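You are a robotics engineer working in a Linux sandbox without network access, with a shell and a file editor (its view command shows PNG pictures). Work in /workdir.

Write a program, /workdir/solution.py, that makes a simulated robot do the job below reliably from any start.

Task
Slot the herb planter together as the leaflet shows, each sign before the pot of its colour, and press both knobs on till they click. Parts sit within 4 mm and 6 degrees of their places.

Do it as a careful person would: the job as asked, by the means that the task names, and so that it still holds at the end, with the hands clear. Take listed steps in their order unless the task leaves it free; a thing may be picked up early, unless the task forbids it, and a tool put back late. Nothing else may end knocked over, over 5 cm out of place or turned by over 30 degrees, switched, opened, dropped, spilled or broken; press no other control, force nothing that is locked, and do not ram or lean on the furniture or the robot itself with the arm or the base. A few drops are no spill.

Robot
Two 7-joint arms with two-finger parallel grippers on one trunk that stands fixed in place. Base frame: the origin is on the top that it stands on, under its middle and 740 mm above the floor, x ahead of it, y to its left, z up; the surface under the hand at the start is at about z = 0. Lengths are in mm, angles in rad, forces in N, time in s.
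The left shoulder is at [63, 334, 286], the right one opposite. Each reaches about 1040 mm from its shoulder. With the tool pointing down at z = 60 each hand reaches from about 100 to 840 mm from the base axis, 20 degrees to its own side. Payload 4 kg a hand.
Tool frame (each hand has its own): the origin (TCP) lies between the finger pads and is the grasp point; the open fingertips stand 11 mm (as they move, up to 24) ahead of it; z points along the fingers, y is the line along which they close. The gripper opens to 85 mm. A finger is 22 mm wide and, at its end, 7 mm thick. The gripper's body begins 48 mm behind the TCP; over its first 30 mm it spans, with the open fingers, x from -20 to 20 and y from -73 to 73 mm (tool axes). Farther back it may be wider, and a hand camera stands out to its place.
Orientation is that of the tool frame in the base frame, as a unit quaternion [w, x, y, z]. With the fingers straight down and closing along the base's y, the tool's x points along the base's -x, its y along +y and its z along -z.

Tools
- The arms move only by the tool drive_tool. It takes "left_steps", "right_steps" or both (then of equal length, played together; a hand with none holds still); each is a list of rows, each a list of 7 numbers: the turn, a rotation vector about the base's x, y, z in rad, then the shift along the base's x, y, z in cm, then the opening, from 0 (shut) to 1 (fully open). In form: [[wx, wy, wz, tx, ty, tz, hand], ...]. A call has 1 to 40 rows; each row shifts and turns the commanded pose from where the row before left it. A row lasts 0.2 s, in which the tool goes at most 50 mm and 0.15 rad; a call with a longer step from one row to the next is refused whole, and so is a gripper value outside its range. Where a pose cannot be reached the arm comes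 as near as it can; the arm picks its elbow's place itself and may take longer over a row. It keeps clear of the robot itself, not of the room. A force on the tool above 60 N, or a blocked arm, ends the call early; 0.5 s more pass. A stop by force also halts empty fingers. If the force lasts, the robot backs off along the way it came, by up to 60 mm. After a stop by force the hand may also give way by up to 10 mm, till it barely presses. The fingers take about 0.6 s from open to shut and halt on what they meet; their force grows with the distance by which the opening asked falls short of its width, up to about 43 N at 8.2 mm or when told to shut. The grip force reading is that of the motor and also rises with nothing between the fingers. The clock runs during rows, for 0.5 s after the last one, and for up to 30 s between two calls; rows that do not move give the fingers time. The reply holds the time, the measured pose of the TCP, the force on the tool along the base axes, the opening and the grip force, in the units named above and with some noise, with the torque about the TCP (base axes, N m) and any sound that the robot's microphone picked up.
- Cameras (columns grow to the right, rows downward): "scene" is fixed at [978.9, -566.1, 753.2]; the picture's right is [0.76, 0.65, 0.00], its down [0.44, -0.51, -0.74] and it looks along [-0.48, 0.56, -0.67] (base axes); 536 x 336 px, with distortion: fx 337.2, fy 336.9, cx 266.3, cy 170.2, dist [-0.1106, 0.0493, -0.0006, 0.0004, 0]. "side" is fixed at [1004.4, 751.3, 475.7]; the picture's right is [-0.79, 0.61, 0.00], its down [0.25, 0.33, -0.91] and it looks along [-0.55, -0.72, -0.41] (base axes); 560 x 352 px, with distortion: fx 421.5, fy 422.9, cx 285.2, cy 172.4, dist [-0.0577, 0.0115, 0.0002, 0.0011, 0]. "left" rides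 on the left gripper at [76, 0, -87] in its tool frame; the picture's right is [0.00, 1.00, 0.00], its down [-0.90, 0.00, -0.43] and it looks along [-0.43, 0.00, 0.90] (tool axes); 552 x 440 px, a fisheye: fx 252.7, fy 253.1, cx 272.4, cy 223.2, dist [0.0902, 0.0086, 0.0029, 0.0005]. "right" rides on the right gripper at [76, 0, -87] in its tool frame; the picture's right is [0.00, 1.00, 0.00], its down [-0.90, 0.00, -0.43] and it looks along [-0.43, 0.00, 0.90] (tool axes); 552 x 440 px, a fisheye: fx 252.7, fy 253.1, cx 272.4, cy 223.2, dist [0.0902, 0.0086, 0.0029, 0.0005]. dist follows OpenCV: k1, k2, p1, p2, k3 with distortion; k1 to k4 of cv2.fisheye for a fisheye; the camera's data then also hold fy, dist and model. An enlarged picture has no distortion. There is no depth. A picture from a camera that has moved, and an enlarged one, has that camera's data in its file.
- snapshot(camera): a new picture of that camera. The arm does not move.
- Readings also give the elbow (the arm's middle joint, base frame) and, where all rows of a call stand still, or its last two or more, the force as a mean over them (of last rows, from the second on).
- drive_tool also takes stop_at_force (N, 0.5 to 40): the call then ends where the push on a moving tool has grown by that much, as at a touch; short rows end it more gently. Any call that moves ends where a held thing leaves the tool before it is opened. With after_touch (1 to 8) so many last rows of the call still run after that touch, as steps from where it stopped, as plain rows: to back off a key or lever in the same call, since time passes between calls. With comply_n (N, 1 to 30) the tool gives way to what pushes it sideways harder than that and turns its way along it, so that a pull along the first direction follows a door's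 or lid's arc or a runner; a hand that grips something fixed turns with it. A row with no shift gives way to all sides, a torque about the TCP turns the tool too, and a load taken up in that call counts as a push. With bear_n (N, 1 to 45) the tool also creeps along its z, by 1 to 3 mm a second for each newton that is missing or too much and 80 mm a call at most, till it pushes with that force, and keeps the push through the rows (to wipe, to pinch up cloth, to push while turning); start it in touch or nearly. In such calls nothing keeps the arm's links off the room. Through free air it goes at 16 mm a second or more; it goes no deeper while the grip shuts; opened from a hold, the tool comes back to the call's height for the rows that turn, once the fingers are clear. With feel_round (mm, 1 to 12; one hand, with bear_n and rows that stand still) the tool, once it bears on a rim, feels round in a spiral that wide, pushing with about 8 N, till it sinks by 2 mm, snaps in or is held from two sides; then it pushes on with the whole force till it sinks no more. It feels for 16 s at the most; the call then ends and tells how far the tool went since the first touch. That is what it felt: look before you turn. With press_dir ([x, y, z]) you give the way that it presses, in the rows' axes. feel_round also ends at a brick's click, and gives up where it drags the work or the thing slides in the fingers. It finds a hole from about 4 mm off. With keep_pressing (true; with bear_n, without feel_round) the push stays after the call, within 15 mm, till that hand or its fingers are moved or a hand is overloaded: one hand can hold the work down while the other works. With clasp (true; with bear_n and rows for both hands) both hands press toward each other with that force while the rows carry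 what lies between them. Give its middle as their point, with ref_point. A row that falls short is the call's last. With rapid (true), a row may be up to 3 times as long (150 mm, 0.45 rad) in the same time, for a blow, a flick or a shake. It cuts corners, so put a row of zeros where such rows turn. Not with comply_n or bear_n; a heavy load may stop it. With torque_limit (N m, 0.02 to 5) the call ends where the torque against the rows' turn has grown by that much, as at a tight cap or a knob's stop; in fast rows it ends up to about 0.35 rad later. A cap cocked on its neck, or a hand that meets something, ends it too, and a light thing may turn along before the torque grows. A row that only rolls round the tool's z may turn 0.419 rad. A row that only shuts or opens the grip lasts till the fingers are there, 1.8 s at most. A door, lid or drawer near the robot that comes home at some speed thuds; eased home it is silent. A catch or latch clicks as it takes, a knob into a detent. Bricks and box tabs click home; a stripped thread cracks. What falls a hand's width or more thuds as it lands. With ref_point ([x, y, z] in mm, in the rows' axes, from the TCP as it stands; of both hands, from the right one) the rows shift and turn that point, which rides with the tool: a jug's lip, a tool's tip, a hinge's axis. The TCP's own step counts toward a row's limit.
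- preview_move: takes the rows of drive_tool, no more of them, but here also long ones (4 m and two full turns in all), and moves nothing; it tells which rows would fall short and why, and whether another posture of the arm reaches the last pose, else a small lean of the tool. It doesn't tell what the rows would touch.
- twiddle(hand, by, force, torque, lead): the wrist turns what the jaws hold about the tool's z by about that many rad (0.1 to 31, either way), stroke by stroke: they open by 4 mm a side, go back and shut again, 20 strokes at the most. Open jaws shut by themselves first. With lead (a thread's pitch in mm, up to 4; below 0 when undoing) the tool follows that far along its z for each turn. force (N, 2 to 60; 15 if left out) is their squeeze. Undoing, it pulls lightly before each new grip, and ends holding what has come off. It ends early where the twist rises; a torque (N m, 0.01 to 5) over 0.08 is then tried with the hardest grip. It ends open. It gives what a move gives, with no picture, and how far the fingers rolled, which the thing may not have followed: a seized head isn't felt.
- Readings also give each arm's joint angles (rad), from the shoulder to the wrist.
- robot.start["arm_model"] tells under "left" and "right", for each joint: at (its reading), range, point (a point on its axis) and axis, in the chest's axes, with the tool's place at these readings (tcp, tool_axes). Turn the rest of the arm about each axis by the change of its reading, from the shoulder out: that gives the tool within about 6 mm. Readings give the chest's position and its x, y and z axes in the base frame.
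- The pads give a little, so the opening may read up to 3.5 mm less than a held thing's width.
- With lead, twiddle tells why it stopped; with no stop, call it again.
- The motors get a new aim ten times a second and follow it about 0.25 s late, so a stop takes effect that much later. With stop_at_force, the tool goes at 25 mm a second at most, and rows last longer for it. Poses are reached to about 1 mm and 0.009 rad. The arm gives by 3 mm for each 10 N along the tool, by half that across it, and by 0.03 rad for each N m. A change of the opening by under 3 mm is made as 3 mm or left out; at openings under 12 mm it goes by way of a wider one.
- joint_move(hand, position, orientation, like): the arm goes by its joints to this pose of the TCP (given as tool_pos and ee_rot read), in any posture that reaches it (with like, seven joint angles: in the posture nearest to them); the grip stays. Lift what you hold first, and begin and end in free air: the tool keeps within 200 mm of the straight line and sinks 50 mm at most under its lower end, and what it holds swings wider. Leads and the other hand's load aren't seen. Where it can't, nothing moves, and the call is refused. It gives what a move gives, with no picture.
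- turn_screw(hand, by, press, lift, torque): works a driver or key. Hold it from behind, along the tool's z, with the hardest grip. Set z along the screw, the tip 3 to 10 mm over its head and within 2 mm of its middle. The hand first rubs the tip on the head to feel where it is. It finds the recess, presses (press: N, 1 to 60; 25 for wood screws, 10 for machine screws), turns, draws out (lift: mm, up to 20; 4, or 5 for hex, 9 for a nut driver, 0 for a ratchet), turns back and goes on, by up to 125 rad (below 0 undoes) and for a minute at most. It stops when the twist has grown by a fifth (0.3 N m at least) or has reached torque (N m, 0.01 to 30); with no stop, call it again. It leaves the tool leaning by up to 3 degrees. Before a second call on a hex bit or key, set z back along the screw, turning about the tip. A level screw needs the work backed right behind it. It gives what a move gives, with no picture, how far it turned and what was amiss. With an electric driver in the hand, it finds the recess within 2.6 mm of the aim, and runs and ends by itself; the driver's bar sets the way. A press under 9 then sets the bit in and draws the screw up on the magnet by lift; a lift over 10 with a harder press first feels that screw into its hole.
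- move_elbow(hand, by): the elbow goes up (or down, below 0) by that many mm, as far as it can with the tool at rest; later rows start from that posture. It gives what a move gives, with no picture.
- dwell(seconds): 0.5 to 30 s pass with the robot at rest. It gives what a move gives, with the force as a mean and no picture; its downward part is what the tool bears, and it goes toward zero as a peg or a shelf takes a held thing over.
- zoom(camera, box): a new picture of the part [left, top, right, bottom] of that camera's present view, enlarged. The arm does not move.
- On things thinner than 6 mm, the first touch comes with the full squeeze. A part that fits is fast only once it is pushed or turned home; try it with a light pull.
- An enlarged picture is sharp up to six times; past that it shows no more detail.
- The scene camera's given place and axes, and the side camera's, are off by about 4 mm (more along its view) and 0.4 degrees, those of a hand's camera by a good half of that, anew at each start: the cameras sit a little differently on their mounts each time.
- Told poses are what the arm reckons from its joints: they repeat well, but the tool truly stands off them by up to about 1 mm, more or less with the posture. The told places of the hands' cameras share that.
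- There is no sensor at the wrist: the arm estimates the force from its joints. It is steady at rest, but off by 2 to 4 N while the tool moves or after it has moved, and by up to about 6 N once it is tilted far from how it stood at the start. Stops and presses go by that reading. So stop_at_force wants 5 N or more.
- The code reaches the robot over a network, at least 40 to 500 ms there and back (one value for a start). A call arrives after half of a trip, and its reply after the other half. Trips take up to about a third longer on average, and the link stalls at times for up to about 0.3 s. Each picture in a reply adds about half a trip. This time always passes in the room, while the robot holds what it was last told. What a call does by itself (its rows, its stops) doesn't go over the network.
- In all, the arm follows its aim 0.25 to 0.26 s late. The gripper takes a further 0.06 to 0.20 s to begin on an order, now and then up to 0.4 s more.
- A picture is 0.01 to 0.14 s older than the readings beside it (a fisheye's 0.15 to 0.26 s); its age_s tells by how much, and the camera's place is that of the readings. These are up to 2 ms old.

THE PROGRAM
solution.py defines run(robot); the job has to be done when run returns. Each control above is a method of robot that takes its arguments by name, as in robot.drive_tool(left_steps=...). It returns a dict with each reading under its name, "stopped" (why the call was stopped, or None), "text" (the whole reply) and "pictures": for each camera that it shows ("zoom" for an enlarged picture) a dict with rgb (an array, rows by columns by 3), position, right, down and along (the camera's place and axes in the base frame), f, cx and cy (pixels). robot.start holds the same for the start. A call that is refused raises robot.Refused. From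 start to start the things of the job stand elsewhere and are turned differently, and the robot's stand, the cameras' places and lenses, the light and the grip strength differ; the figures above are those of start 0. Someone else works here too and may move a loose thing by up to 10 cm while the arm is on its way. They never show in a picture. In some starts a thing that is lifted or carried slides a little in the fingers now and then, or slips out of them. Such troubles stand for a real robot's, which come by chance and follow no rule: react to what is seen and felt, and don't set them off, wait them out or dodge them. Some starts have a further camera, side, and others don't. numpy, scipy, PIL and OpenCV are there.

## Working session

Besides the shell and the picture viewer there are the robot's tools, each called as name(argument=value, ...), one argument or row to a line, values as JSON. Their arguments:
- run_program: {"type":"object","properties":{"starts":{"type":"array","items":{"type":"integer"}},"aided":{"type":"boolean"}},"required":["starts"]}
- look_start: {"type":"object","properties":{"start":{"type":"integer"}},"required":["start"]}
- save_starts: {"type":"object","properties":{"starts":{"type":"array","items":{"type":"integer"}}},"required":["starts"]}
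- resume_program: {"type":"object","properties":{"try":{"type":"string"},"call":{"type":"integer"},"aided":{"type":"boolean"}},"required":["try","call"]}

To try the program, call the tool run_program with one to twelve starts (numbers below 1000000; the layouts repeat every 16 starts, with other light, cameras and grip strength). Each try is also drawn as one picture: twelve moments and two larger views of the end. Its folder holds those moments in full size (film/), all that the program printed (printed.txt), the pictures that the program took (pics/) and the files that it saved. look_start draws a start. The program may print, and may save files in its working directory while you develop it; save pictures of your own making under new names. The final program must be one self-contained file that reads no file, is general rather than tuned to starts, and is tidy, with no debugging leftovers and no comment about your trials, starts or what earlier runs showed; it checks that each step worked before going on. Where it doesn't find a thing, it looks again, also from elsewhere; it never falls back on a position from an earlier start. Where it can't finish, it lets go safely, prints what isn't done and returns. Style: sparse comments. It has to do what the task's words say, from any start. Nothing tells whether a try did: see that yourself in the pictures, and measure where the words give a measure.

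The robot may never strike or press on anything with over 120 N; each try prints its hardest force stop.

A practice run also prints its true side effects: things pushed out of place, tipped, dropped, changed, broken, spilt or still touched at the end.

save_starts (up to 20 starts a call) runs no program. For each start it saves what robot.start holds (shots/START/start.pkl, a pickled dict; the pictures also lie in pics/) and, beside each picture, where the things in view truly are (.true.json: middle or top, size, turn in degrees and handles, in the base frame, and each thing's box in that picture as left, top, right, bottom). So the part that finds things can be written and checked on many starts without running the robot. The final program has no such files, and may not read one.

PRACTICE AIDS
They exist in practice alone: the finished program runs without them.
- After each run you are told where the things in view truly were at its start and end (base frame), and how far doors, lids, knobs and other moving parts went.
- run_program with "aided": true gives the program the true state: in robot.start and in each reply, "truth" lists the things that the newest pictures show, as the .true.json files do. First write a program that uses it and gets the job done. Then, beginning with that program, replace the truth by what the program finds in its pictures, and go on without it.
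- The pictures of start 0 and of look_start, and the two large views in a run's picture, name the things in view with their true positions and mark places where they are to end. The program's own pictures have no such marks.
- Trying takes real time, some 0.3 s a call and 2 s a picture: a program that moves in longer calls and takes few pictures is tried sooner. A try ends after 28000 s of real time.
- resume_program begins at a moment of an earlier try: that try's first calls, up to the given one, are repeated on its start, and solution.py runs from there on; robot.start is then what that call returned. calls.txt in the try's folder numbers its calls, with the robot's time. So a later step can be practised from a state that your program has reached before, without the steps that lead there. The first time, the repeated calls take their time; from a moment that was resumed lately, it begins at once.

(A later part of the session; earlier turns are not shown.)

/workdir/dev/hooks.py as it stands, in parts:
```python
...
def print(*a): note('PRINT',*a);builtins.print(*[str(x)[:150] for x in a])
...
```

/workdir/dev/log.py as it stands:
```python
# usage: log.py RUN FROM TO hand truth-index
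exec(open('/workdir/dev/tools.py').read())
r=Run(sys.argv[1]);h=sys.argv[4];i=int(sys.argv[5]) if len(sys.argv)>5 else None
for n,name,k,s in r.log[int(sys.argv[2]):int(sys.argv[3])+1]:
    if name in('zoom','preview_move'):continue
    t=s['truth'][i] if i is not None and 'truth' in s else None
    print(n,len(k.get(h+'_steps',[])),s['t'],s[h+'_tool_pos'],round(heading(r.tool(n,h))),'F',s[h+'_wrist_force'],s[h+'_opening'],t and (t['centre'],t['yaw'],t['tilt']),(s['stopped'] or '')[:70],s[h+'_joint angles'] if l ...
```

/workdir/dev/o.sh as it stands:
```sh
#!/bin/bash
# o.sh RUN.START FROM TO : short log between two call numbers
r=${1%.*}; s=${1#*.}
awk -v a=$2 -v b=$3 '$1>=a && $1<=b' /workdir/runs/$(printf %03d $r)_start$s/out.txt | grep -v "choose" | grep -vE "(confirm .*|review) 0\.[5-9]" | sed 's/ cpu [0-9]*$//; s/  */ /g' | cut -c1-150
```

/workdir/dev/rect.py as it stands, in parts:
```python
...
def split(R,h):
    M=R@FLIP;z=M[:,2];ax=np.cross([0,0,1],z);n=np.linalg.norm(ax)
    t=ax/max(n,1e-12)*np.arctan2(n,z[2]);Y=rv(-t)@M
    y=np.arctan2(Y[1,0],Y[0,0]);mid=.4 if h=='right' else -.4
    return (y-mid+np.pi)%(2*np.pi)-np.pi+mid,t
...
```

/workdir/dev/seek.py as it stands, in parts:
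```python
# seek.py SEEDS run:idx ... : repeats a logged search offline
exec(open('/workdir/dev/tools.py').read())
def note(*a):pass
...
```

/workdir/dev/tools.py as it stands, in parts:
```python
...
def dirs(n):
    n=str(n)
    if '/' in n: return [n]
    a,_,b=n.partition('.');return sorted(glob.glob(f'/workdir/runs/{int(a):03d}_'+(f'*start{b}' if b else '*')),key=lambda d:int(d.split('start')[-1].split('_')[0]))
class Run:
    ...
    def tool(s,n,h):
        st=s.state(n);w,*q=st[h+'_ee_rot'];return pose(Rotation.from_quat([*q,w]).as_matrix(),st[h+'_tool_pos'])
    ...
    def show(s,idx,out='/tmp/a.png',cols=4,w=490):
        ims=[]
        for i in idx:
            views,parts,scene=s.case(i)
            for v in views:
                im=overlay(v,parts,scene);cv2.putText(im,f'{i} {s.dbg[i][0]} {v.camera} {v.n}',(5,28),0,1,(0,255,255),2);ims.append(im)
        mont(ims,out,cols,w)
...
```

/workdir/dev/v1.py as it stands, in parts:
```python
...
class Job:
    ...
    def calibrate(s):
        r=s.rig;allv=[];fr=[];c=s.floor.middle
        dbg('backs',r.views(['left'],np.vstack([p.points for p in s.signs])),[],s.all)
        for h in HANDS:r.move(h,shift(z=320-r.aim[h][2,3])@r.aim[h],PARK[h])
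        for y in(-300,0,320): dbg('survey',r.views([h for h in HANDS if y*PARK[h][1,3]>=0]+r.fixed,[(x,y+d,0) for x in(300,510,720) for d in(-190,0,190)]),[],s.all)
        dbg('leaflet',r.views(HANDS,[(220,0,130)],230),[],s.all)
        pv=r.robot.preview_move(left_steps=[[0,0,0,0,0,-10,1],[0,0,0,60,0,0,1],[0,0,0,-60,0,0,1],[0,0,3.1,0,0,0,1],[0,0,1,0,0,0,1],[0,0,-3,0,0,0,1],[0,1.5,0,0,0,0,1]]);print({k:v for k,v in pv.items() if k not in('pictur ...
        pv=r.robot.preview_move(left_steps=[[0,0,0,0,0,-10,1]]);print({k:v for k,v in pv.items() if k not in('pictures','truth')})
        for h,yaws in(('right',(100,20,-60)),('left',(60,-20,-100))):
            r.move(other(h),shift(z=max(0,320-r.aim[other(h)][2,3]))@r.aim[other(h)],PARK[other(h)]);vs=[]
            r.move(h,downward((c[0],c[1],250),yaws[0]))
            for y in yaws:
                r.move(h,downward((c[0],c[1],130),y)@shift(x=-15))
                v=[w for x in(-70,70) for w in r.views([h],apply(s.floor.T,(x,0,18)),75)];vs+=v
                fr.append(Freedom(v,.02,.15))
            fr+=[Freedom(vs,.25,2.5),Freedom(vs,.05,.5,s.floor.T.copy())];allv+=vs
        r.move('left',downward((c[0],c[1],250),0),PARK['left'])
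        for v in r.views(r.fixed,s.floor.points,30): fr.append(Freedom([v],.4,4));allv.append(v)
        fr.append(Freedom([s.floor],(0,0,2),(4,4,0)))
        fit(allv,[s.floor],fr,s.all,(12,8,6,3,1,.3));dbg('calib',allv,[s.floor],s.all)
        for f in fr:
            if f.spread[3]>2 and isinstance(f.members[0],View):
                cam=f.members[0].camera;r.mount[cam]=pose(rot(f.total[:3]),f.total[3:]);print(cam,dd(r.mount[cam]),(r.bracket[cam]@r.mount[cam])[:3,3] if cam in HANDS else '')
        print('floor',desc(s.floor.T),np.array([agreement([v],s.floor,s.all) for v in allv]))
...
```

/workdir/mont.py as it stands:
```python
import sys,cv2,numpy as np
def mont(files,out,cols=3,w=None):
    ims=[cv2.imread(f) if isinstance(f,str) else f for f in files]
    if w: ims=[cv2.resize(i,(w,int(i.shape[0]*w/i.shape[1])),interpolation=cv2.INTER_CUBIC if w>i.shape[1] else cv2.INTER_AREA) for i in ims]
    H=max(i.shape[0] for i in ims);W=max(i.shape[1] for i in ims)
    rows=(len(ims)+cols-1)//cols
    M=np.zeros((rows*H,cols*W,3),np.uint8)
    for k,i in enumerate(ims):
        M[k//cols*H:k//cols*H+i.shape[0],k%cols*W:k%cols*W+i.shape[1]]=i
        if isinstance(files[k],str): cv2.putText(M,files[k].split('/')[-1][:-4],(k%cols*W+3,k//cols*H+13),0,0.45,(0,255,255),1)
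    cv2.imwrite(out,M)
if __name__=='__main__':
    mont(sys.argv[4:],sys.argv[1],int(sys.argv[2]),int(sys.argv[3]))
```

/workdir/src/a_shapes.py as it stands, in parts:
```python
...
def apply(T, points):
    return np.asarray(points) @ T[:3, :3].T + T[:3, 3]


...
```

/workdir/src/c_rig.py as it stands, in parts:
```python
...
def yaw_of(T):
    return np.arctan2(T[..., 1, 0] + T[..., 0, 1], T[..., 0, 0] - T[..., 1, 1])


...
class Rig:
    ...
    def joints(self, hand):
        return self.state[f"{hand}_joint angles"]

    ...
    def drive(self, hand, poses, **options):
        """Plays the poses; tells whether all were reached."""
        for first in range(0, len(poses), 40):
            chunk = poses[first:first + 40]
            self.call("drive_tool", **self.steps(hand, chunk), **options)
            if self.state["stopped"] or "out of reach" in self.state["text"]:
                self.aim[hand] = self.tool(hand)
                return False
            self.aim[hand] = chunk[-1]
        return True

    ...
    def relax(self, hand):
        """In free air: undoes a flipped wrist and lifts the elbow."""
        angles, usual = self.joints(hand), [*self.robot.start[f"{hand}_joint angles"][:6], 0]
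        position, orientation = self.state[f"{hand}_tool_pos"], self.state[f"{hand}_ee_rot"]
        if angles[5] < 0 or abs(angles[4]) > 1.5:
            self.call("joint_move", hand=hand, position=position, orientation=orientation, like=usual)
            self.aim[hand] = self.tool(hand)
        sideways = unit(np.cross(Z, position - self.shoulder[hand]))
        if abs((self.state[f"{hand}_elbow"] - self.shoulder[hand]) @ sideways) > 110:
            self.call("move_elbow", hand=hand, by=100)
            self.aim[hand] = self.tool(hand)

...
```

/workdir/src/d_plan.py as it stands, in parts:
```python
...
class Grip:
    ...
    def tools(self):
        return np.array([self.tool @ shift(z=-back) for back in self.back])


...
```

run_program(
  starts=[0,1,2,3,6,12,14,15],
  aided=true,
)

```text
start 0: the program ran to its end; ended at 1671 s after 1134 calls; force stops 0; side effects: none; picture: runs/016_start0/film.png
truly, at the start (base frame, mm): planter floor middle [435.0, -26.0, 9.0], turned 90.0 degrees; end panel middle [427.0, 384.0, 81.0], turned 86.0 degrees; side rail middle [445.0, -304.0, 24.0], turned 89.0 degrees; end panel middle [431.0, 432.0, 81.0], turned 86.0 degrees; side rail middle [407.0, -303.0, 24.0], turned 89.0 degrees; planter deck middle [580.0, -307.0, 23.0], turned 89.0 degrees; handle bar middle [488.0, -305.0, 25.0], turned 89.0 degrees; herb pot middle [391.0, 226.0, 37.0], turned 86.0 degrees; basil sign middle [556.0, 210.0, 33.0], turned 86.0 degrees; herb pot middle [398.0, 314.0, 37.0], turned 86.0 degrees; thyme sign middle [548.0, 282.0, 33.0], turned 86.0 degrees; herb pot middle [470.0, 264.0, 37.0], turned 86.0 degrees; sage sign middle [567.0, 353.0, 33.0], turned 86.0 degrees; locking knob middle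 [642.0, 324.0, 9.0], turned -39.0 degrees; locking knob middle [539.0, 439.0, 15.0], turned 167.0 degrees; pot board middle [488.0, 317.0, 14.0], turned 86.0 degrees
truly, at the end (base frame, mm): planter floor middle [435.0, -26.0, 9.0], turned 90.0 degrees; end panel middle [434.0, -136.0, 82.0], turned 90.0 degrees; side rail middle [394.0, -26.0, 42.0], turned 90.0 degrees; end panel middle [436.0, 84.0, 82.0], turned 90.0 degrees; side rail middle [476.0, -26.0, 42.0], turned 90.0 degrees; planter deck middle [435.0, -26.0, 63.0], turned 90.0 degrees; handle bar middle [435.0, -26.0, 143.0], turned 90.0 degrees; herb pot middle [429.0, -94.0, 49.0], turned 44.0 degrees; basil sign middle [466.0, -94.0, 63.0], turned 90.0 degrees; herb pot middle [429.0, -25.0, 49.0], turned 178.0 degrees; thyme sign middle [466.0, -27.0, 63.0], turned 89.0 degrees; herb pot middle [430.0, 42.0, 49.0], turned 30.0 degrees; sage sign middle [467.0, 42.0, 63.0], turned 90.0 degrees; locking knob middle [434.0, -136.0, 156.0], turned -35.0 degrees; locking knob middle [584.0, 77.0, 11.0], turned 60.0 degrees; pot board middle [488.0, 317.0, 14.0], turned 86.0 degrees
TEST DROP rail 32 [ 444. -306.   71.] opening 6.0
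rail: test drop
TEST DROP orange pot 217 [410. 172. 221.] opening 0.0
orange pot: test drop
TEST DROP purple sign 35 [569. 352.  95.] opening 0.0
purple sign: test drop
TEST DROP bar 26 [ 487. -306.   63.] opening 0.0
bar: test drop
TEST DROP knob 229 [572. 166. 138.] opening 0.0
knob: test drop
TEST DROP knob 32 [538. 437.  64.] opening 0.0
knob: test drop
Stopping: the knob could not be put in
Not done: knob
real 2076 s cpu 206 s

start 1: the program ran to its end; ended at 1226 s after 1712 calls; force stops 0; side effects: none; picture: runs/016_start1/film.png
truly, at the start (base frame, mm): planter floor middle [495.0, 29.0, 9.0], turned 66.0 degrees; end panel middle [431.0, 381.0, 81.0], turned 93.0 degrees; side rail middle [445.0, -282.0, 24.0], turned 95.0 degrees; end panel middle [428.0, 429.0, 81.0], turned 93.0 degrees; side rail middle [407.0, -286.0, 24.0], turned 95.0 degrees; planter deck middle [579.0, -271.0, 23.0], turned 95.0 degrees; handle bar middle [488.0, -279.0, 25.0], turned 95.0 degrees; herb pot middle [415.0, 220.0, 37.0], turned 93.0 degrees; basil sign middle [581.0, 225.0, 33.0], turned 93.0 degrees; herb pot middle [411.0, 308.0, 37.0], turned 93.0 degrees; thyme sign middle [564.0, 296.0, 33.0], turned 93.0 degrees; herb pot middle [489.0, 268.0, 37.0], turned 93.0 degrees; sage sign middle [574.0, 368.0, 33.0], turned 93.0 degrees; locking knob middle [638.0, 394.0, 11.0], turned 116.0 degrees; locking knob middle [562.0, 427.0, 15.0], turned -142.0 degrees; pot board middle [500.0, 322.0, 14.0], turned 93.0 degrees
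truly, at the end (base frame, mm): planter floor middle [493.0, 30.0, 9.0], turned 67.0 degrees; end panel middle [451.0, -71.0, 82.0], turned 68.0 degrees; side rail middle [628.0, -34.0, 6.0], turned 51.0 degrees; end panel middle [535.0, 132.0, 82.0], turned 68.0 degrees; side rail middle [531.0, 16.0, 42.0], turned 67.0 degrees; planter deck middle [577.0, -271.0, 23.0], turned 95.0 degrees; handle bar middle [485.0, -279.0, 25.0], turned 95.0 degrees; herb pot middle [415.0, 220.0, 37.0], turned 93.0 degrees; basil sign middle [581.0, 225.0, 33.0], turned 93.0 degrees; herb pot middle [411.0, 308.0, 37.0], turned 93.0 degrees; thyme sign middle [564.0, 296.0, 33.0], turned 93.0 degrees; herb pot middle [489.0, 268.0, 37.0], turned 93.0 degrees; sage sign middle [574.0, 368.0, 33.0], turned 93.0 degrees; locking knob middle [638.0, 394.0, 11.0], turned 116.0 degrees; locking knob middle [562.0, 427.0, 15.0], turned -142.0 degrees; pot board middle [500.0, 322.0, 14.0], turned 93.0 degrees
TEST DROP panel 35 [431. 381. 172.] opening 6.0
panel: test drop
TEST DROP rail 55 [ 443. -281.   94.] opening 0.0
rail: test drop
rail: the rail lay where the fingers could not take it
TEST DROP rail 60 [ 405. -282.   98.] opening 0.0
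rail: test drop
rail: the left hand did not get where it was sent
rail: the rail does not sit in its place
rail: the rail lay where the fingers could not take it
rail: the rail lay where the fingers could not take it
rail: the rail lay where the fingers could not take it
rail: the rail is not where it was
rail: the right hand did not get where it was sent
rail: the right hand did not get where it was sent
rail: the right hand did not get where it was sent
rail: the right hand did not get where it was sent
rail: the right hand did not get where it was sent
rail: the right hand did not get where it was sent
rail: the right hand did not get where it was sent
rail: the right hand did not get where it was sent
rail: the right hand did not get where it was sent
Stopping: the rail could not be put in
Not done: panel, rail, rail, deck, green pot, orange pot, purple pot, green sign, orange sign, purple sign, bar, knob, knob
real 2309 s cpu 471 s

start 2: the program ran to its end; ended at 1678 s after 1852 calls; force stops 0; side effects: none; picture: runs/016_start2/film.png
truly, at the start (base frame, mm): planter floor middle [501.0, 40.0, 9.0], turned 80.0 degrees; end panel middle [480.0, 388.0, 81.0], turned 91.0 degrees; side rail middle [500.0, -265.0, 24.0], turned 91.0 degrees; end panel middle [478.0, 436.0, 81.0], turned 91.0 degrees; side rail middle [462.0, -266.0, 24.0], turned 91.0 degrees; planter deck middle [635.0, -263.0, 23.0], turned 91.0 degrees; handle bar middle [543.0, -265.0, 25.0], turned 91.0 degrees; herb pot middle [460.0, 228.0, 37.0], turned 91.0 degrees; basil sign middle [626.0, 228.0, 33.0], turned 91.0 degrees; herb pot middle [457.0, 316.0, 37.0], turned 91.0 degrees; thyme sign middle [610.0, 300.0, 33.0], turned 91.0 degrees; herb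 pot middle [534.0, 274.0, 37.0], turned 91.0 degrees; sage sign middle [622.0, 372.0, 33.0], turned 91.0 degrees; locking knob middle [572.0, 395.0, 15.0], turned 176.0 degrees; locking knob middle [650.0, 457.0, 15.0], turned 1.0 degrees; planter leaflet middle [236.0, 33.0, 133.0], turned 77.0 degrees
truly, at the end (base frame, mm): planter floor middle [501.0, 40.0, 9.0], turned 80.0 degrees; end panel middle [481.0, -68.0, 82.0], turned -100.0 degrees; side rail middle [461.0, 47.0, 42.0], turned 80.0 degrees; end panel middle [521.0, 148.0, 82.0], turned 80.0 degrees; side rail middle [542.0, 33.0, 42.0], turned 80.0 degrees; planter deck middle [501.0, 40.0, 63.0], turned 79.0 degrees; handle bar middle [501.0, 40.0, 143.0], turned 79.0 degrees; herb pot middle [482.0, -26.0, 49.0], turned 47.0 degrees; basil sign middle [519.0, -32.0, 63.0], turned 79.0 degrees; herb pot middle [496.0, 41.0, 49.0], turned -36.0 degrees; thyme sign middle [532.0, 34.0, 63.0], turned 80.0 degrees; herb pot middle [508.0, 108.0, 49.0], turned 29.0 degrees; sage sign middle [544.0, 101.0, 63.0], turned 79.0 degrees; locking knob middle [481.0, -68.0, 156.0], turned 129.0 degrees; locking knob middle [521.0, 148.0, 156.0], turned -32.0 degrees; pot board middle [546.0, 328.0, 14.0], turned 91.0 degrees
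TEST DROP panel 220 [480. 247. 236.] opening 0.0
panel: test drop
panel: stopped in row 16 (left hand): the arm was blocked (upper arm on something outside); the commanded pose is now the measured one
panel: stopped in row 16 (left hand): the arm was blocked (upper arm on something outside); the commanded pose is now the measured one
TEST DROP panel 56 [478. 437. 180.] opening 0.0
panel: test drop
TEST DROP rail 72 [ 501. -258.  110.] opening 0.0
rail: test drop
TEST DROP rail 222 [ 484. -188.  226.] opening 0.0
rail: test drop
rail: the right hand did not get where it was sent
rail: the right hand did not get where it was sent
TEST DROP deck 109 [ 608. -177.  114.] opening 0.0
deck: test drop
TEST DROP orange pot 132 [466. 250. 177.] opening 0.0
orange pot: test drop
TEST DROP green sign 26 [627. 228.  87.] opening 0.0
green sign: test drop
green sign: stopped in row 12 (left hand): the held thing left the tool; the commanded pose is now the measured one
The planter is assembled and both knobs have clicked.
real 2646 s cpu 414 s

start 3: the program ran to its end; ended at 1101 s after 1152 calls; force stops 0; side effects: none; picture: runs/016_start3/film.png
truly, at the start (base frame, mm): planter floor middle [525.0, 26.0, 9.0], turned 103.0 degrees; end panel middle [434.0, 377.0, 81.0], turned 90.0 degrees; side rail middle [423.0, -292.0, 24.0], turned 94.0 degrees; end panel middle [434.0, 425.0, 81.0], turned 90.0 degrees; side rail middle [385.0, -294.0, 24.0], turned 94.0 degrees; planter deck middle [558.0, -283.0, 23.0], turned 94.0 degrees; handle bar middle [466.0, -289.0, 25.0], turned 94.0 degrees; herb pot middle [410.0, 217.0, 37.0], turned 90.0 degrees; basil sign middle [576.0, 213.0, 33.0], turned 90.0 degrees; herb pot middle [410.0, 305.0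, 37.0], turned 90.0 degrees; thyme sign middle [562.0, 285.0, 33.0], turned 90.0 degrees; herb pot middle [486.0, 261.0, 37.0], turned 90.0 degrees; sage sign middle [576.0, 357.0, 33.0], turned 90.0 degrees; locking knob middle [641.0, 450.0, 9.0], turned -6.0 degrees; locking knob middle [379.0, 460.0, 12.0], turned -90.0 degrees; planter leaflet middle [203.0, -13.0, 133.0], turned 95.0 degrees
truly, at the end (base frame, mm): planter floor middle [525.0, 26.0, 9.0], turned 103.0 degrees; end panel middle [550.0, -81.0, 82.0], turned 103.0 degrees; side rail middle [485.0, 17.0, 42.0], turned 103.0 degrees; end panel middle [500.0, 133.0, 82.0], turned 103.0 degrees; side rail middle [565.0, 35.0, 42.0], turned 103.0 degrees; planter deck middle [526.0, 26.0, 63.0], turned 103.0 degrees; handle bar middle [525.0, 26.0, 143.0], turned 103.0 degrees; herb pot middle [535.0, -42.0, 49.0], turned 59.0 degrees; basil sign middle [572.0, -34.0, 63.0], turned 103.0 degrees; herb pot middle [520.0, 24.0, 49.0], turned 49.0 degrees; thyme sign middle [556.0, 33.0, 63.0], turned 103.0 degrees; herb pot middle [505.0, 90.0, 49.0], turned 58.0 degrees; sage sign middle [540.0, 99.0, 63.0], turned 104.0 degrees; locking knob middle [550.0, -81.0, 156.0], turned 105.0 degrees; locking knob middle [500.0, 133.0, 156.0], turned -153.0 degrees; pot board middle [499.0, 315.0, 14.0], turned 90.0 degrees
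TEST DROP panel 236 [470. 262. 220.] opening 6.1
panel: test drop
TEST DROP orange pot 87 [416. 289. 150.] opening 0.0
orange pot: test drop
TEST DROP orange sign 46 [562. 285. 107.] opening 0.0
orange sign: test drop
TEST DROP bar 45 [ 464. -282.   79.] opening 0.0
bar: test drop
TEST DROP knob 26 [640. 450.  52.] opening 0.0
knob: test drop
TEST DROP knob 267 [444. 284. 173.] opening 0.0
knob: test drop
The planter is assembled and both knobs have clicked.
real 1659 s cpu 225 s

start 6: the program ran to its end; ended at 1779 s after 2279 calls; force stops 0; side effects: planter knob0 on the floor; picture: runs/016_start6/film.png
truly, at the start (base frame, mm): planter floor middle [593.0, 12.0, 9.0], turned 93.0 degrees; end panel middle [489.0, 390.0, 81.0], turned 82.0 degrees; side rail middle [488.0, -285.0, 24.0], turned 91.0 degrees; end panel middle [496.0, 437.0, 81.0], turned 82.0 degrees; side rail middle [450.0, -285.0, 24.0], turned 91.0 degrees; planter deck middle [623.0, -282.0, 23.0], turned 91.0 degrees; handle bar middle [531.0, -284.0, 25.0], turned 91.0 degrees; herb pot middle [442.0, 235.0, 37.0], turned 82.0 degrees; basil sign middle [606.0, 207.0, 33.0], turned 82.0 degrees; herb pot middle [455.0, 322.0, 37.0], turned 82.0 degrees; thyme sign middle [602.0, 280.0, 33.0], turned 82.0 degrees; herb pot middle [524.0, 267.0, 37.0], turned 82.0 degrees; sage sign middle [627.0, 349.0, 33.0], turned 82.0 degrees; locking knob middle [683.0, 299.0, 12.0], turned 126.0 degrees; locking knob middle [572.0, 430.0, 15.0], turned 178.0 degrees; planter leaflet middle [228.0, -3.0, 133.0], turned 96.0 degrees
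truly, at the end (base frame, mm): planter floor middle [593.0, 12.0, 9.0], turned 93.0 degrees; end panel middle [599.0, -98.0, 82.0], turned 93.0 degrees; side rail middle [552.0, 10.0, 42.0], turned 93.0 degrees; end panel middle [587.0, 122.0, 82.0], turned 93.0 degrees; side rail middle [634.0, 15.0, 42.0], turned 93.0 degrees; planter deck middle [593.0, 12.0, 63.0], turned 93.0 degrees; handle bar middle [593.0, 12.0, 143.0], turned 93.0 degrees; herb pot middle [590.0, -56.0, 49.0], turned 48.0 degrees; basil sign middle [627.0, -54.0, 63.0], turned 93.0 degrees; herb pot middle [587.0, 12.0, 49.0], turned 45.0 degrees; thyme sign middle [624.0, 14.0, 63.0], turned 93.0 degrees; herb pot middle [583.0, 79.0, 49.0], turned 32.0 degrees; sage sign middle [620.0, 82.0, 63.0], turned 93.0 degrees; locking knob middle [850.0, 350.0, -729.0], turned 158.0 degrees; locking knob middle [599.0, -98.0, 156.0], turned 100.0 degrees; pot board middle [545.0, 317.0, 14.0], turned 82.0 degrees
TEST DROP panel 236 [542. 275. 222.] opening 0.0
panel: test drop
panel: the right hand did not get where it was sent
panel: the right hand did not get where it was sent
panel: the right hand did not get where it was sent
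panel: the right hand did not get where it was sent
panel: the right hand has met something
panel: the right hand did not get where it was sent
TEST DROP orange pot 80 [454. 320. 152.] opening 0.0
orange pot: test drop
TEST DROP orange sign 46 [602. 278. 106.] opening 0.0
orange sign: test drop
TEST DROP bar 45 [ 534. -284.   81.] opening 0.0
bar: test drop
TEST DROP knob 26 [684. 298.  57.] opening 0.0
knob: test drop
knob: the knob has moved
knob: the knob is not where it was
knob: the knob lay where the fingers could not take it
knob: the knob lay where the fingers could not take it
knob: the knob is not where it was
knob: the knob is not where it was
knob: the knob is not where it was
knob: the knob lay where the fingers could not take it
knob: the knob is not where it was
knob: the knob is not where it was
knob: the knob is not where it was
knob: the knob is not where it was
knob: the knob is not where it was
knob: the knob is not where it was
knob: the knob is not where it was
knob: the knob is not where it was
Stopping: the knob could not be put in
Not done: knob
real 3098 s cpu 552 s

start 12: the program ran to its end; ended at 1148 s after 1253 calls; force stops 0; side effects: none; picture: runs/016_start12/film.png
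truly, at the start (base frame, mm): planter floor middle [413.0, 30.0, 9.0], turned 93.0 degrees; end panel middle [384.0, 383.0, 81.0], turned 86.0 degrees; side rail middle [381.0, -257.0, 24.0], turned 89.0 degrees; end panel middle [387.0, 431.0, 81.0], turned 86.0 degrees; side rail middle [343.0, -256.0, 24.0], turned 89.0 degrees; planter deck middle [516.0, -259.0, 23.0], turned 89.0 degrees; handle bar middle [424.0, -258.0, 25.0], turned 89.0 degrees; herb pot middle [350.0, 225.0, 37.0], turned 86.0 degrees; basil sign middle [515.0, 210.0, 33.0], turned 86.0 degrees; herb pot middle [355.0, 312.0, 37.0], turned 86.0 degrees; thyme sign middle [506.0, 282.0, 33.0], turned 86.0 degrees; herb pot middle [428.0, 263.0, 37.0], turned 86.0 degrees; sage sign middle [525.0, 353.0, 33.0], turned 86.0 degrees; locking knob middle [550.0, 430.0, 15.0], turned 14.0 degrees; locking knob middle [466.0, 376.0, 15.0], turned 162.0 degrees; planter leaflet middle [174.0, -46.0, 133.0], turned 91.0 degrees
truly, at the end (base frame, mm): planter floor middle [413.0, 30.0, 9.0], turned 93.0 degrees; end panel middle [419.0, -80.0, 82.0], turned 93.0 degrees; side rail middle [372.0, 28.0, 42.0], turned 93.0 degrees; end panel middle [407.0, 140.0, 82.0], turned 93.0 degrees; side rail middle [454.0, 32.0, 42.0], turned 93.0 degrees; planter deck middle [413.0, 30.0, 63.0], turned 93.0 degrees; handle bar middle [413.0, 30.0, 143.0], turned 93.0 degrees; herb pot middle [411.0, -38.0, 49.0], turned 49.0 degrees; basil sign middle [448.0, -36.0, 63.0], turned 93.0 degrees; herb pot middle [408.0, 30.0, 49.0], turned 34.0 degrees; thyme sign middle [444.0, 32.0, 63.0], turned 93.0 degrees; herb pot middle [404.0, 97.0, 49.0], turned 33.0 degrees; sage sign middle [441.0, 99.0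, 63.0], turned 93.0 degrees; locking knob middle [407.0, 140.0, 156.0], turned -21.0 degrees; locking knob middle [419.0, -80.0, 156.0], turned 111.0 degrees; pot board middle [446.0, 318.0, 14.0], turned 86.0 degrees
TEST DROP panel 32 [385. 382. 170.] opening 6.0
panel: test drop
TEST DROP deck 140 [ 494. -245.  160.] opening 0.0
deck: test drop
TEST DROP green sign 38 [517. 209.  99.] opening 0.0
green sign: test drop
TEST DROP orange sign 46 [506. 282. 106.] opening 0.0
orange sign: test drop
TEST DROP knob 84 [462. 342.  98.] opening 0.0
knob: test drop
TEST DROP knob 161 [506. 340. 133.] opening 0.0
knob: test drop
The planter is assembled and both knobs have clicked.
real 1803 s cpu 260 s

start 14: the program ran to its end; ended at 1846 s after 2256 calls; force stops 0; side effects: none; picture: runs/016_start14/film.png
truly, at the start (base frame, mm): planter floor middle [495.0, 16.0, 9.0], turned 119.0 degrees; end panel middle [440.0, 379.0, 81.0], turned 91.0 degrees; side rail middle [444.0, -281.0, 24.0], turned 84.0 degrees; end panel middle [440.0, 427.0, 81.0], turned 91.0 degrees; side rail middle [407.0, -277.0, 24.0], turned 84.0 degrees; planter deck middle [579.0, -294.0, 23.0], turned 84.0 degrees; handle bar middle [487.0, -285.0, 25.0], turned 84.0 degrees; herb pot middle [418.0, 218.0, 37.0], turned 91.0 degrees; basil sign middle [584.0, 216.0, 33.0], turned 91.0 degrees; herb pot middle [417.0, 306.0, 37.0], turned 91.0 degrees; thyme sign middle [569.0, 288.0, 33.0], turned 91.0 degrees; herb pot middle [494.0, 263.0, 37.0], turned 91.0 degrees; sage sign middle [583.0, 360.0, 33.0], turned 91.0 degrees; locking knob middle [632.0, 456.0, 12.0], turned -37.0 degrees; locking knob middle [536.0, 393.0, 15.0], turned -138.0 degrees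; pot board middle [507.0, 317.0, 14.0], turned 91.0 degrees
truly, at the end (base frame, mm): planter floor middle [495.0, 16.0, 9.0], turned 119.0 degrees; end panel middle [549.0, -80.0, 82.0], turned 119.0 degrees; side rail middle [459.0, -4.0, 42.0], turned 119.0 degrees; end panel middle [442.0, 112.0, 82.0], turned 119.0 degrees; side rail middle [531.0, 36.0, 42.0], turned 119.0 degrees; planter deck middle [495.0, 16.0, 63.0], turned 119.0 degrees; handle bar middle [495.0, 16.0, 143.0], turned 119.0 degrees; herb pot middle [523.0, -46.0, 49.0], turned 89.0 degrees; basil sign middle [556.0, -29.0, 63.0], turned 119.0 degrees; herb pot middle [490.0, 13.0, 49.0], turned 44.0 degrees; thyme sign middle [522.0, 31.0, 63.0], turned 119.0 degrees; herb pot middle [457.0, 72.0, 49.0], turned 74.0 degrees; sage sign middle [489.0, 91.0, 63.0], turned 119.0 degrees; locking knob middle [497.0, 147.0, 9.0], turned 29.0 degrees; locking knob middle [549.0, -80.0, 156.0], turned 138.0 degrees; pot board middle [507.0, 316.0, 14.0], turned 90.0 degrees
TEST DROP panel 60 [439. 379. 197.] opening 0.0
panel: test drop
TEST DROP bar 206 [ 488. -156.  162.] opening 0.0
bar: test drop
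TEST DROP knob 43 [634. 459.  72.] opening 0.0
knob: test drop
knob: the knob does not go in
knob: the knob does not go in
knob: the knob does not go in
knob: the knob does not go in
knob: the knob does not go in
knob: the knob does not go in
knob: the knob does not go in
knob: the knob does not go in
knob: the knob does not go in
knob: the knob does not go in
knob: the knob does not go in
knob: the knob does not go in
knob: the knob does not go in
knob: the knob does not go in
knob: the knob does not go in
Stopping: the knob could not be put in
Not done: knob
real 3640 s cpu 451 s

start 15: the program ran to its end; ended at 412 s after 797 calls; force stops 0; side effects: none; picture: runs/016_start15/film.png
truly, at the start (base frame, mm): planter floor middle [492.0, 5.0, 9.0], turned 96.0 degrees; end panel middle [484.0, 377.0, 81.0], turned 92.0 degrees; side rail middle [503.0, -292.0, 24.0], turned 93.0 degrees; end panel middle [482.0, 425.0, 81.0], turned 92.0 degrees; side rail middle [465.0, -294.0, 24.0], turned 93.0 degrees; planter deck middle [638.0, -284.0, 23.0], turned 93.0 degrees; handle bar middle [546.0, -289.0, 25.0], turned 93.0 degrees; herb pot middle [467.0, 216.0, 37.0], turned 92.0 degrees; basil sign middle [633.0, 219.0, 33.0], turned 92.0 degrees; herb pot middle [463.0, 304.0, 37.0], turned 92.0 degrees; thyme sign middle [616.0, 291.0, 33.0], turned 92.0 degrees; herb pot middle [541.0, 263.0, 37.0], turned 92.0 degrees; sage sign middle [627.0, 363.0, 33.0], turned 92.0 degrees; locking knob middle [652.0, 391.0, 15.0], turned -173.0 degrees; locking knob middle [652.0, 452.0, 15.0], turned -129.0 degrees; pot board middle [552.0, 318.0, 14.0], turned 92.0 degrees
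truly, at the end (base frame, mm): planter floor middle [492.0, 5.0, 9.0], turned 96.0 degrees; end panel middle [503.0, -104.0, 82.0], turned 96.0 degrees; side rail middle [452.0, 1.0, 42.0], turned 96.0 degrees; end panel middle [481.0, 115.0, 82.0], turned 96.0 degrees; side rail middle [451.0, -291.0, 15.0], turned 93.0 degrees; planter deck middle [639.0, -284.0, 23.0], turned 93.0 degrees; handle bar middle [547.0, -289.0, 25.0], turned 93.0 degrees; herb pot middle [467.0, 216.0, 37.0], turned 92.0 degrees; basil sign middle [633.0, 219.0, 33.0], turned 92.0 degrees; herb pot middle [463.0, 304.0, 37.0], turned 92.0 degrees; thyme sign middle [616.0, 291.0, 33.0], turned 92.0 degrees; herb pot middle [541.0, 263.0, 37.0], turned 92.0 degrees; sage sign middle [627.0, 363.0, 33.0], turned 92.0 degrees; locking knob middle [652.0, 391.0, 15.0], turned -173.0 degrees; locking knob middle [652.0, 452.0, 15.0], turned -129.0 degrees; pot board middle [552.0, 318.0, 14.0], turned 92.0 degrees
TEST DROP rail 57 [ 468. -291.   95.] opening 0.0
rail: test drop
rail: the rail lay where the fingers could not take it
rail: the rail lay where the fingers could not take it
rail: the rail lay where the fingers could not take it
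rail: the rail lay where the fingers could not take it
rail: the rail lay where the fingers could not take it
rail: the rail lay where the fingers could not take it
rail: the rail lay where the fingers could not take it
rail: the rail lay where the fingers could not take it
rail: the rail lay where the fingers could not take it
rail: the rail lay where the fingers could not take it
rail: the rail lay where the fingers could not take it
rail: the rail lay where the fingers could not take it
rail: the rail lay where the fingers could not take it
rail: the rail lay where the fingers could not take it
Stopping: the rail could not be put in
Not done: rail, deck, green pot, orange pot, purple pot, green sign, orange sign, purple sign, bar, knob, knob
real 923 s cpu 169 s
```

```bash
cd /workdir; cat > dev/mv.py <<'E'
# mv.py RUN [FROM TO]: moves that fell short or were blocked (or all in a range)
exec(open('/workdir/dev/tools.py').read())
r=Run(sys.argv[1]);rng=range(int(sys.argv[2]),int(sys.argv[3])+1) if len(sys.argv)>2 else None
for n,name,k,s in r.log:
    if name not in('drive_tool','joint_move','move_elbow'):continue
    h=k.get('hand') or ('left' if 'left_steps' in k else 'right');bad='out of reach' in s['text'] or 'blocked' in (s['stopped'] or '')
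    if (n in rng) if rng else bad:
        T=r.tool(n,h);t=s['text'];why=t[t.index('can: ')+5:][:75].split('\n')[0] if 'can: ' in t else (s['stopped'] or '')[:50]
        print(n,name[:5],h[0],len(k.get(h+'_steps',[])),T[:3,3].round(),T[:3,2].round(1),'yaw',round(np.degrees(yaw_of(T))),'q',np.round(s[h+'_joint angles'],1),'el',np.round(s[h+'_elbow']),why.replace('(1 is at the shoulder)',''))
E
for s in 1 2 6; do echo "-- $s"; python3 dev/mv.py 16.$s | head -6| sed 's/  */ /g'; done
```

```text
-- 1
540 drive l 10 [641. 84. 149.] [-0.5 -0.7 -0.5] yaw -37 q [ 0. 1.5 -0.4 0. -0.5 2.1 0.3] el [480. 317. 305.] row 7 (row 7: joint 4, 6 at its end ; short by 5.0 mm
542 drive l 7 [642. 87. 151.] [-0.5 -0.7 -0.5] yaw -37 q [ 0. 1.5 -0.4 0. -0.5 2.1 0.3] el [480. 320. 307.] row 2 (row 2: joint 4, 6 at its end ; short by 6.0 mm
1270 drive r 25 [ 644. -133. 317.] [-0.2 0.4 -0.9] yaw -103 q [ 0.1 1.1 -0.1 0.2 -0.4 2.1 -2.1] el [ 423. -290. 495.] row 18 (row 18: joint 6 at its end ; short by 8.0 mm 
1322 drive r 27 [ 658. -152. 252.] [-0.3 0.5 -0.8] yaw -110 q [-0. 1.2 -0.7 0.2 0. 2. -2.2] el [ 457. -347. 426.] row 20 (row 20: joint 6 at its end ; short by 4.0 mm 
1325 drive r 7 [ 659. -154. 254.] [-0.3 0.5 -0.8] yaw -110 q [-0. 1.3 -0.7 0.1 0. 2.1 -2.2] el [ 459. -342. 420.] row 2 (row 2: joint 6 at its end ; short by 7.0 mm an
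1332 move_ r 0 [ 489. -331. 321.] [-0. 0. -1.] yaw 0 q [-0.2 0.3 -0.3 1.5 0.1 1.4 -0.1] el [ 181. -360. 688.] row 1
-- 2
202 drive l 19 [519. 340. 165.] [-0.1 -0.4 -0.9] yaw -82 q [-0.8 0.9 -1. 1.6 0.3 1.1 1.3] el [264. 574. 562.] stopped in row 16 (left hand): the arm was blocked
264 drive l 19 [505. 360. 170.] [-0.1 -0.4 -0.9] yaw -83 q [-0.9 0.8 -1. 1.6 0.3 1.1 1.4] el [245. 572. 576.] stopped in row 16 (left hand): the arm was blocked
908 drive r 26 [ 683. -100. 299.] [-0.2 0.4 -0.9] yaw -107 q [ 0.1 1.2 0.5 0. -1. 2. -2.2] el [ 442. -281. 455.] row 18 (row 18: joint 4, 6 at its end ; short by 5.0 
975 drive r 26 [ 708. -135. 245.] [-0.2 0.8 -0.6] yaw -93 q [-0.1 1.3 0.3 0. -1.2 2. -1.9] el [ 470. -356. 377.] row 20 (row 20: joint 4 at its end ; short by 6.0 mm 
978 drive r 7 [ 707. -143. 250.] [-0.2 0.8 -0.6] yaw -94 q [-0.1 1.3 0.3 0. -1.3 2. -1.9] el [ 469. -361. 379.] row 3 (row 3: joint 4 at its end ; short by 11.0 mm a
1056 move_ l 0 [492. 331. 320.] [-0. -0. -1.] yaw 0 q [-0.2 0.3 -0.3 1.5 0.1 1.4 -0.1] el [184. 359. 687.] row 1
-- 6
155 drive r 31 [286. -35. 299.] [ 0.6 0.5 -0.6] yaw 130 q [ 0.1 -0.4 -0.8 2.5 0.6 -0.1 0.7] el [ -89. -359. 678.] row 24 (row 24: joint 4 at its end ; short by 5.0 mm 
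218 drive r 28 [ 546. -192. 330.] [-0.5 0.3 -0.8] yaw -79 q [-0.1 0.9 -0.6 0.6 0. 2.1 -1.8] el [ 385. -367. 550.] row 16 (row 16: joint 6 at its end ; short by 9.0 mm 
227 move_ r 0 [ 490. -330. 320.] [ 0. 0. -1.] yaw 0 q [-0.4 0.4 -0.6 1.5 0.2 1.4 -0.2] el [ 186. -395. 682.] row 1
275 drive r 32 [291. -38. 286.] [ 0.6 0.6 -0.6] yaw 142 q [-0.5 0.6 -2.1 2.5 1.6 1. -0.2] el [ 249. -441. 645.] row 27 (row 27: joint 4 at its end ; short by 10.0 mm
332 drive r 27 [ 555. -123. 312.] [-0.5 0.4 -0.7] yaw -68 q [-0.1 1.1 -0.8 0.5 -0. 2.1 -1.7] el [ 425. -356. 494.] row 16 (row 16: joint 6 at its end ; short by 12.0 mm
341 move_ r 0 [ 489. -330. 320.] [-0. 0. -1.] yaw 0 q [-0.4 0.3 -0.5 1.5 0.2 1.4 -0.2] el [ 186. -388. 683.] row 1
```

```bash
cd /workdir && python3 - <<'E'
exec(open('dev/tools.py').read())
for d in dirs(13)+dirs(14)+dirs(16):
    r=Run(d);S=[(n,s) for n,_,_,s in r.log if 'left_elbow' in s]
    l=max((s['left_elbow'][1],n) for n,s in S);q=min((s['right_elbow'][1],n) for n,s in S)
    w=max((round(apply(r.tool(n,'left'),-310*Z)[1]),n) for n,s in S)
    print(d[-11:],l,q,w,'| ',end='\n' if d[-1] in '13579' else '')
print([(k,v) for k,v in next(l[3] for l in r.log if l[1]=='preview_move').items() if k!='truth'])
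E
python3 dev/mv.py 16.2 125 203 | sed 's/  */ /g' | cut -c1-130
```

```text
/013_start0 (349.2, 614) (-335.1, 186) (445, 609) | /013_start1 (353.1, 612) (-314.0, 196) (430, 101) | 
/013_start2 (502.1, 4) (-293.2, 187) (455, 624) | /013_start3 (494.1, 785) (-318.0, 204) (522, 783) | 
/013_start5 (495.1, 703) (-303.1, 3) (529, 697) | 
/013_start8 (396.0, 123) (-293.0, 203) (423, 117) | 013_start10 (422.0, 608) (-271.9, 3) (533, 608) | 013_start11 (379.7, 633) (-293.7, 144) (520, 631) | 
/014_start4 (544.2, 621) (-445.9, 0) (435, 840) | /014_start6 (513.1, 0) (-509.1, 199) (437, 85) | /014_start7 (484.2, 0) (-280.0, 714) (451, 757) | 
/014_start9 (454.1, 137) (-397.1, 210) (418, 174) | 
014_start12 (515.0, 476) (-278.0, 18) (485, 476) | 014_start13 (359.9, 559) (-316.0, 1347) (441, 4) | 
014_start14 (385.0, 83) (-295.9, 3) (426, 84) | 014_start15 (459.0, 0) (-336.1, 333) (432, 335) | 
/016_start0 (351.9, 816) (-340.1, 625) (488, 867) | /016_start1 (394.0, 1703) (-509.0, 1543) (430, 1250) | 
/016_start2 (573.8, 203) (-361.0, 978) (555, 1327) | /016_start3 (467.0, 997) (-300.1, 245) (529, 992) | 
/016_start6 (516.0, 274) (-535.1, 282) (489, 1828) | 016_start12 (422.0, 827) (-514.1, 836) (433, 1101) | 016_start14 (465.0, 623) (-296.9, 3) (569, 635) | 016_start15 (459.0, 88) (-340.9, 168) (427, 84) | 
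[('stopped', None), ('text', 'every row is in reach'), ('every row is in reach', '')]
187 drive r 8 [ 580. -189. 290.] [-0. 0. -1.] yaw 0 q [ 0.5 0.6 0.5 1.1 -0.3 1.5 -0.1] el [ 269. -212. 632.] 
188 drive r 2 [ 580. -190. 290.] [ 0. 0. -1.] yaw 0 q [ 0.5 0.6 0.5 1.1 -0.3 1.5 -0. ] el [ 268. -212. 632.] 
189 drive l 8 [580. 189. 290.] [-0. 0. -1.] yaw 0 q [-0. 0.6 -0.6 1.1 0.3 1.5 -0.5] el [307. 340. 627.] 
190 drive l 2 [580. 189. 290.] [-0. 0. -1.] yaw 0 q [-0. 0.6 -0.6 1.1 0.3 1.5 -0.5] el [306. 340. 627.] 
199 drive r 8 [ 491. -330. 320.] [-0. 0. -1.] yaw 0 q [ 0.4 0.3 0.6 1.5 -0.2 1.4 0.2] el [ 186. -282. 684.] 
200 drive r 2 [ 491. -330. 320.] [-0. -0. -1.] yaw 0 q [ 0.4 0.3 0.6 1.5 -0.2 1.4 0.2] el [ 186. -282. 684.] 
202 drive l 19 [519. 340. 165.] [-0.1 -0.4 -0.9] yaw -82 q [-0.8 0.9 -1. 1.6 0.3 1.1 1.3] el [264. 574. 562.] stopped in row 16 (l
```

```bash
cd /workdir && dev/o.sh 16.1 500 660 | grep -v planter | head -30; python3 dev/log.py 16.1 585 625 left 2 | cut -c1-150; echo; n=$(grep "TEST DROP knob 32" runs/016_start0/out.txt | cut -d' ' -f1); awk -v a=$n '$1>=a+40 && $1<=a+190' runs/016_start0/out.txt | grep -vE "choose|planter|seated [a-z]* ?(pot|sign)|press" | sed 's/ cpu [0-9]*$//; s/  */ /g' | cut -c1-150 | tail -22
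```

```text
500 [139] loose rail 0.18 err [ 144.33 -295.22 5.6 ] yaw 80.2 tilt 10.6/68
502 [140] confirm rail 0.18 err [ 144.33 -295.22 5.6 ] yaw 80.2 tilt 10.6/68
509 [141] loose rail 0.38 err [-109.61 359.38 93.36] yaw -10.7 tilt 115.6/118
512 [142] confirm rail 0.42 err [-108.16 354.26 95.53] yaw -4.1 tilt 120.7/118
512 == rail 366.9 False
515 grasp left 2.51 36 52 tip [50. 4.1 18. ] z [0. 1. 0.] yaw -90.0
522 grip 36.0 [-0.7 -1. 0.3]
526 [144] held rail 0.8 err [ 0.18 0.58 -0.04] yaw -0.3 tilt 118.2/118
528 preview: right hand would fall short: row 24 (row 24: the arm would meet the other arm; short by 10.0 mm and 0.087 rad; another posture of the arm
535 [145] held rail 0.75 err [-1.17 0.6 -0.61] yaw -0.2 tilt 32.5/33
538 grip 6.0 [ 0.9 -0.4 -1.1]
540 missed [-12.56 -15.83 -12.1 ] [-0. -0. 0.] [-0.2 -0.1 -1.5]
540 PRINT rail: the left hand did not get where it was sent
540 == rail 412.5 True
546 [146] held rail 0.62 err [-0.12 0.49 0.2 ] yaw -0.1 tilt 32.6/32
561 [150] seated panel [ 0.81 -0.12 0.35 0.28 -0.14 -0.01 0.18] err [0.01 0.24 0.04] yaw -0.3 tilt 0.1/0
564 [151] seated panel [ 0.85 0.03 0.17 0.39 -0.11 -0.05 -0.16] err [-1.27 1.1 -0.02] yaw 0.4 tilt 0.0/0
567 [152] confirm rail 0.37 err [-178.16 351.26 86.53] yaw -8.1 tilt 120.7/68
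592 [161] loose rail 0.37 err [-200.43 247.36 82.17] yaw -12.6 tilt 107.6/68
595 [162] confirm rail 0.35 err [-200.43 247.36 82.17] yaw -12.6 tilt 107.6/68
598 [163] loose rail 0.14 err [-132.5 308.72 10.21] yaw -10.6 tilt 35.7/68
601 [164] confirm rail 0.35 err [-132.5 308.72 10.21] yaw -10.6 tilt 35.7/68
604 [165] loose rail 0.16 err [-99.28 427.28 31.92] yaw -21.3 tilt 38.7/68
607 [166] confirm rail 0.16 err [-99.28 427.28 31.92] yaw -21.3 tilt 38.7/68
610 [167] loose rail 0.22 err [-177.4 3.07 43.37] yaw 3.2 tilt 93.6/68
613 [168] confirm rail 0.23 err [-177.4 3.07 43.37] yaw 3.2 tilt 93.6/68
616 [169] loose rail 0.2 err [276.96 171.21 -1.07] yaw -3.2 tilt 29.9/68
619 [170] confirm rail 0.23 err [276.96 171.21 -1.07] yaw -3.2 tilt 29.9/68
622 [171] loose rail 0.2 err [272.56 426.38 -8.43] yaw -3.6 tilt 29.7/68
625 [172] confirm rail 0.22 err [272.56 426.38 -8.43] yaw -3.6 tilt 29.7/68

936 grasp left 0.0 22 38 tip [ 6. -0. 8.] z [ 1. -0. -0.] yaw -30.0
940 [200] confirm knob 0.8 err [-0.89 -1.39 0.37] yaw 0.0 tilt 90.4/90
943 grip 22.0 [0.7 0.2 0.7]
947 [201] held knob 0.68 err [-1.05 -1.16 0.39] yaw 0.0 tilt 90.3/90
952 == knob 1392.4 False
953 grasp left 0.0 22 38 tip [ 6. -0. 8.] z [ 1. -0. -0.] yaw -30.0
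957 [202] confirm knob 0.77 err [-0.39 -1.67 0.51] yaw 0.0 tilt 90.2/90
960 grip 22.0 [ 1.1 -0.5 -0.5]
964 [203] held knob 0.67 err [-1.21 -1.86 0. ] yaw 0.0 tilt 90.2/90
969 == knob 1420.4 False
970 grasp left 0.01 22 38 tip [ 6. -0. 8.] z [ 1. -0. -0.] yaw -30.0
974 [204] confirm knob 0.8 err [-1.1 -1.27 0.02] yaw 0.0 tilt 90.2/90
977 grip 21.6 [0.3 0. 0.3]
981 [205] held knob 0.63 err [-0.39 -1.17 0.11] yaw 0.0 tilt 89.8/90
986 == knob 1448.1 False
987 grasp left 0.01 22 38 tip [ 6. -0. 8.] z [ 1. -0. -0.] yaw -30.0
991 [206] confirm knob 0.81 err [-0.73 -1.34 0.17] yaw 0.0 tilt 90.2/90
994 grip 22.0 [-0.1 0.6 0.7]
998 [207] held knob 0.67 err [-0.84 -0.98 -0.15] yaw 0.0 tilt 90.1/90
1003 == knob 1476.6 False
1004 grasp left 0.01 22 38 tip [ 6. -0. 8.] z [ 1. -0. -0.] yaw -30.0
1008 [208] confirm knob 0.8 err [-0.68 -1.27 0.55] yaw 0.0 tilt 90.2/90
```

```bash
cd /workdir && grep -E "(loose|confirm) rail|PRINT" runs/016_start1/out.txt | sed 's/ cpu [0-9]*$//; s/  */ /g' | cut -c1-110 | sed -n 6,18p;  grep -E "(loose|confirm) rail" runs/016_start15/out.txt | sed 's/ cpu [0-9]*$//; s/  */ /g' | cut -c1-110 | sed -n 3,6p; cat > /tmp/t.py <<'E'
exec(open('dev/tools.py').read())
r=Run('16.1');i=next(i for i,d in enumerate(r.dbg) if d[0]=='loose rail');r.show([i+1,142],'/tmp/b.png',cols=6,w=330)
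r=Run('16.15');i=next(i for i,d in enumerate(r.dbg) if d[0]=='loose rail');r.show([i+1],'/tmp/c.png',cols=4,w=495)
a,b=cv2.imread('/tmp/b.png'),cv2.imread('/tmp/c.png');w=max(a.shape[1],b.shape[1]);cv2.imwrite('/tmp/a.png',np.vstack([np.pad(x,((0,0),(0,w-x.shape[1]),(0,0))) for x in (a,b)]))
E
python3 /tmp/t.py
```

```text
178 PRINT TEST DROP rail 55 [ 443. -281. 94.] opening 0.0
178 PRINT rail: test drop
200 [42] confirm rail 0.93 err [-0.26 0.62 0.04] yaw 0.1 tilt 0.0/0
225 [51] loose rail 0.1 err [10.9 4.01 -6.78] yaw 0.2 tilt 8.8/0
228 [52] confirm rail 0.08 err [10.9 4.01 -6.78] yaw 0.2 tilt 8.8/0
231 [53] loose rail 0.21 err [12.17 14.1 1.56] yaw -1.2 tilt 13.3/0
234 [54] confirm rail 0.41 err [11.05 15.34 10.96] yaw -0.9 tilt 1.3/0
234 PRINT rail: the rail lay where the fingers could not take it
253 [60] confirm rail 0.4 err [11.05 15.34 10.96] yaw -0.9 tilt 1.3/0
256 [61] confirm rail 0.93 err [-0.26 0.65 0.03] yaw 0.1 tilt 0.1/0
281 [70] loose rail 0.22 err [-20.37 12.15 53.87] yaw 11.8 tilt 33.8/68
284 [71] confirm rail 0.24 err [-20.37 12.15 53.87] yaw 11.8 tilt 33.8/68
287 [72] loose rail 0.19 err [12.21 7.69 0.53] yaw -1.1 tilt 13.3/0
213 [43] loose rail 0.59 err [1.48 0.53 0.84] yaw -0.1 tilt 138.7/139
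216 [44] confirm rail 0.69 err [1.16 0.31 0.58] yaw -0.1 tilt 138.7/139
238 [51] confirm rail 0.69 err [1.15 0.26 0.56] yaw -0.1 tilt 138.7/139
282 [66] confirm rail 0.69 err [1.13 0.25 0.56] yaw -0.1 tilt 138.7/139
```

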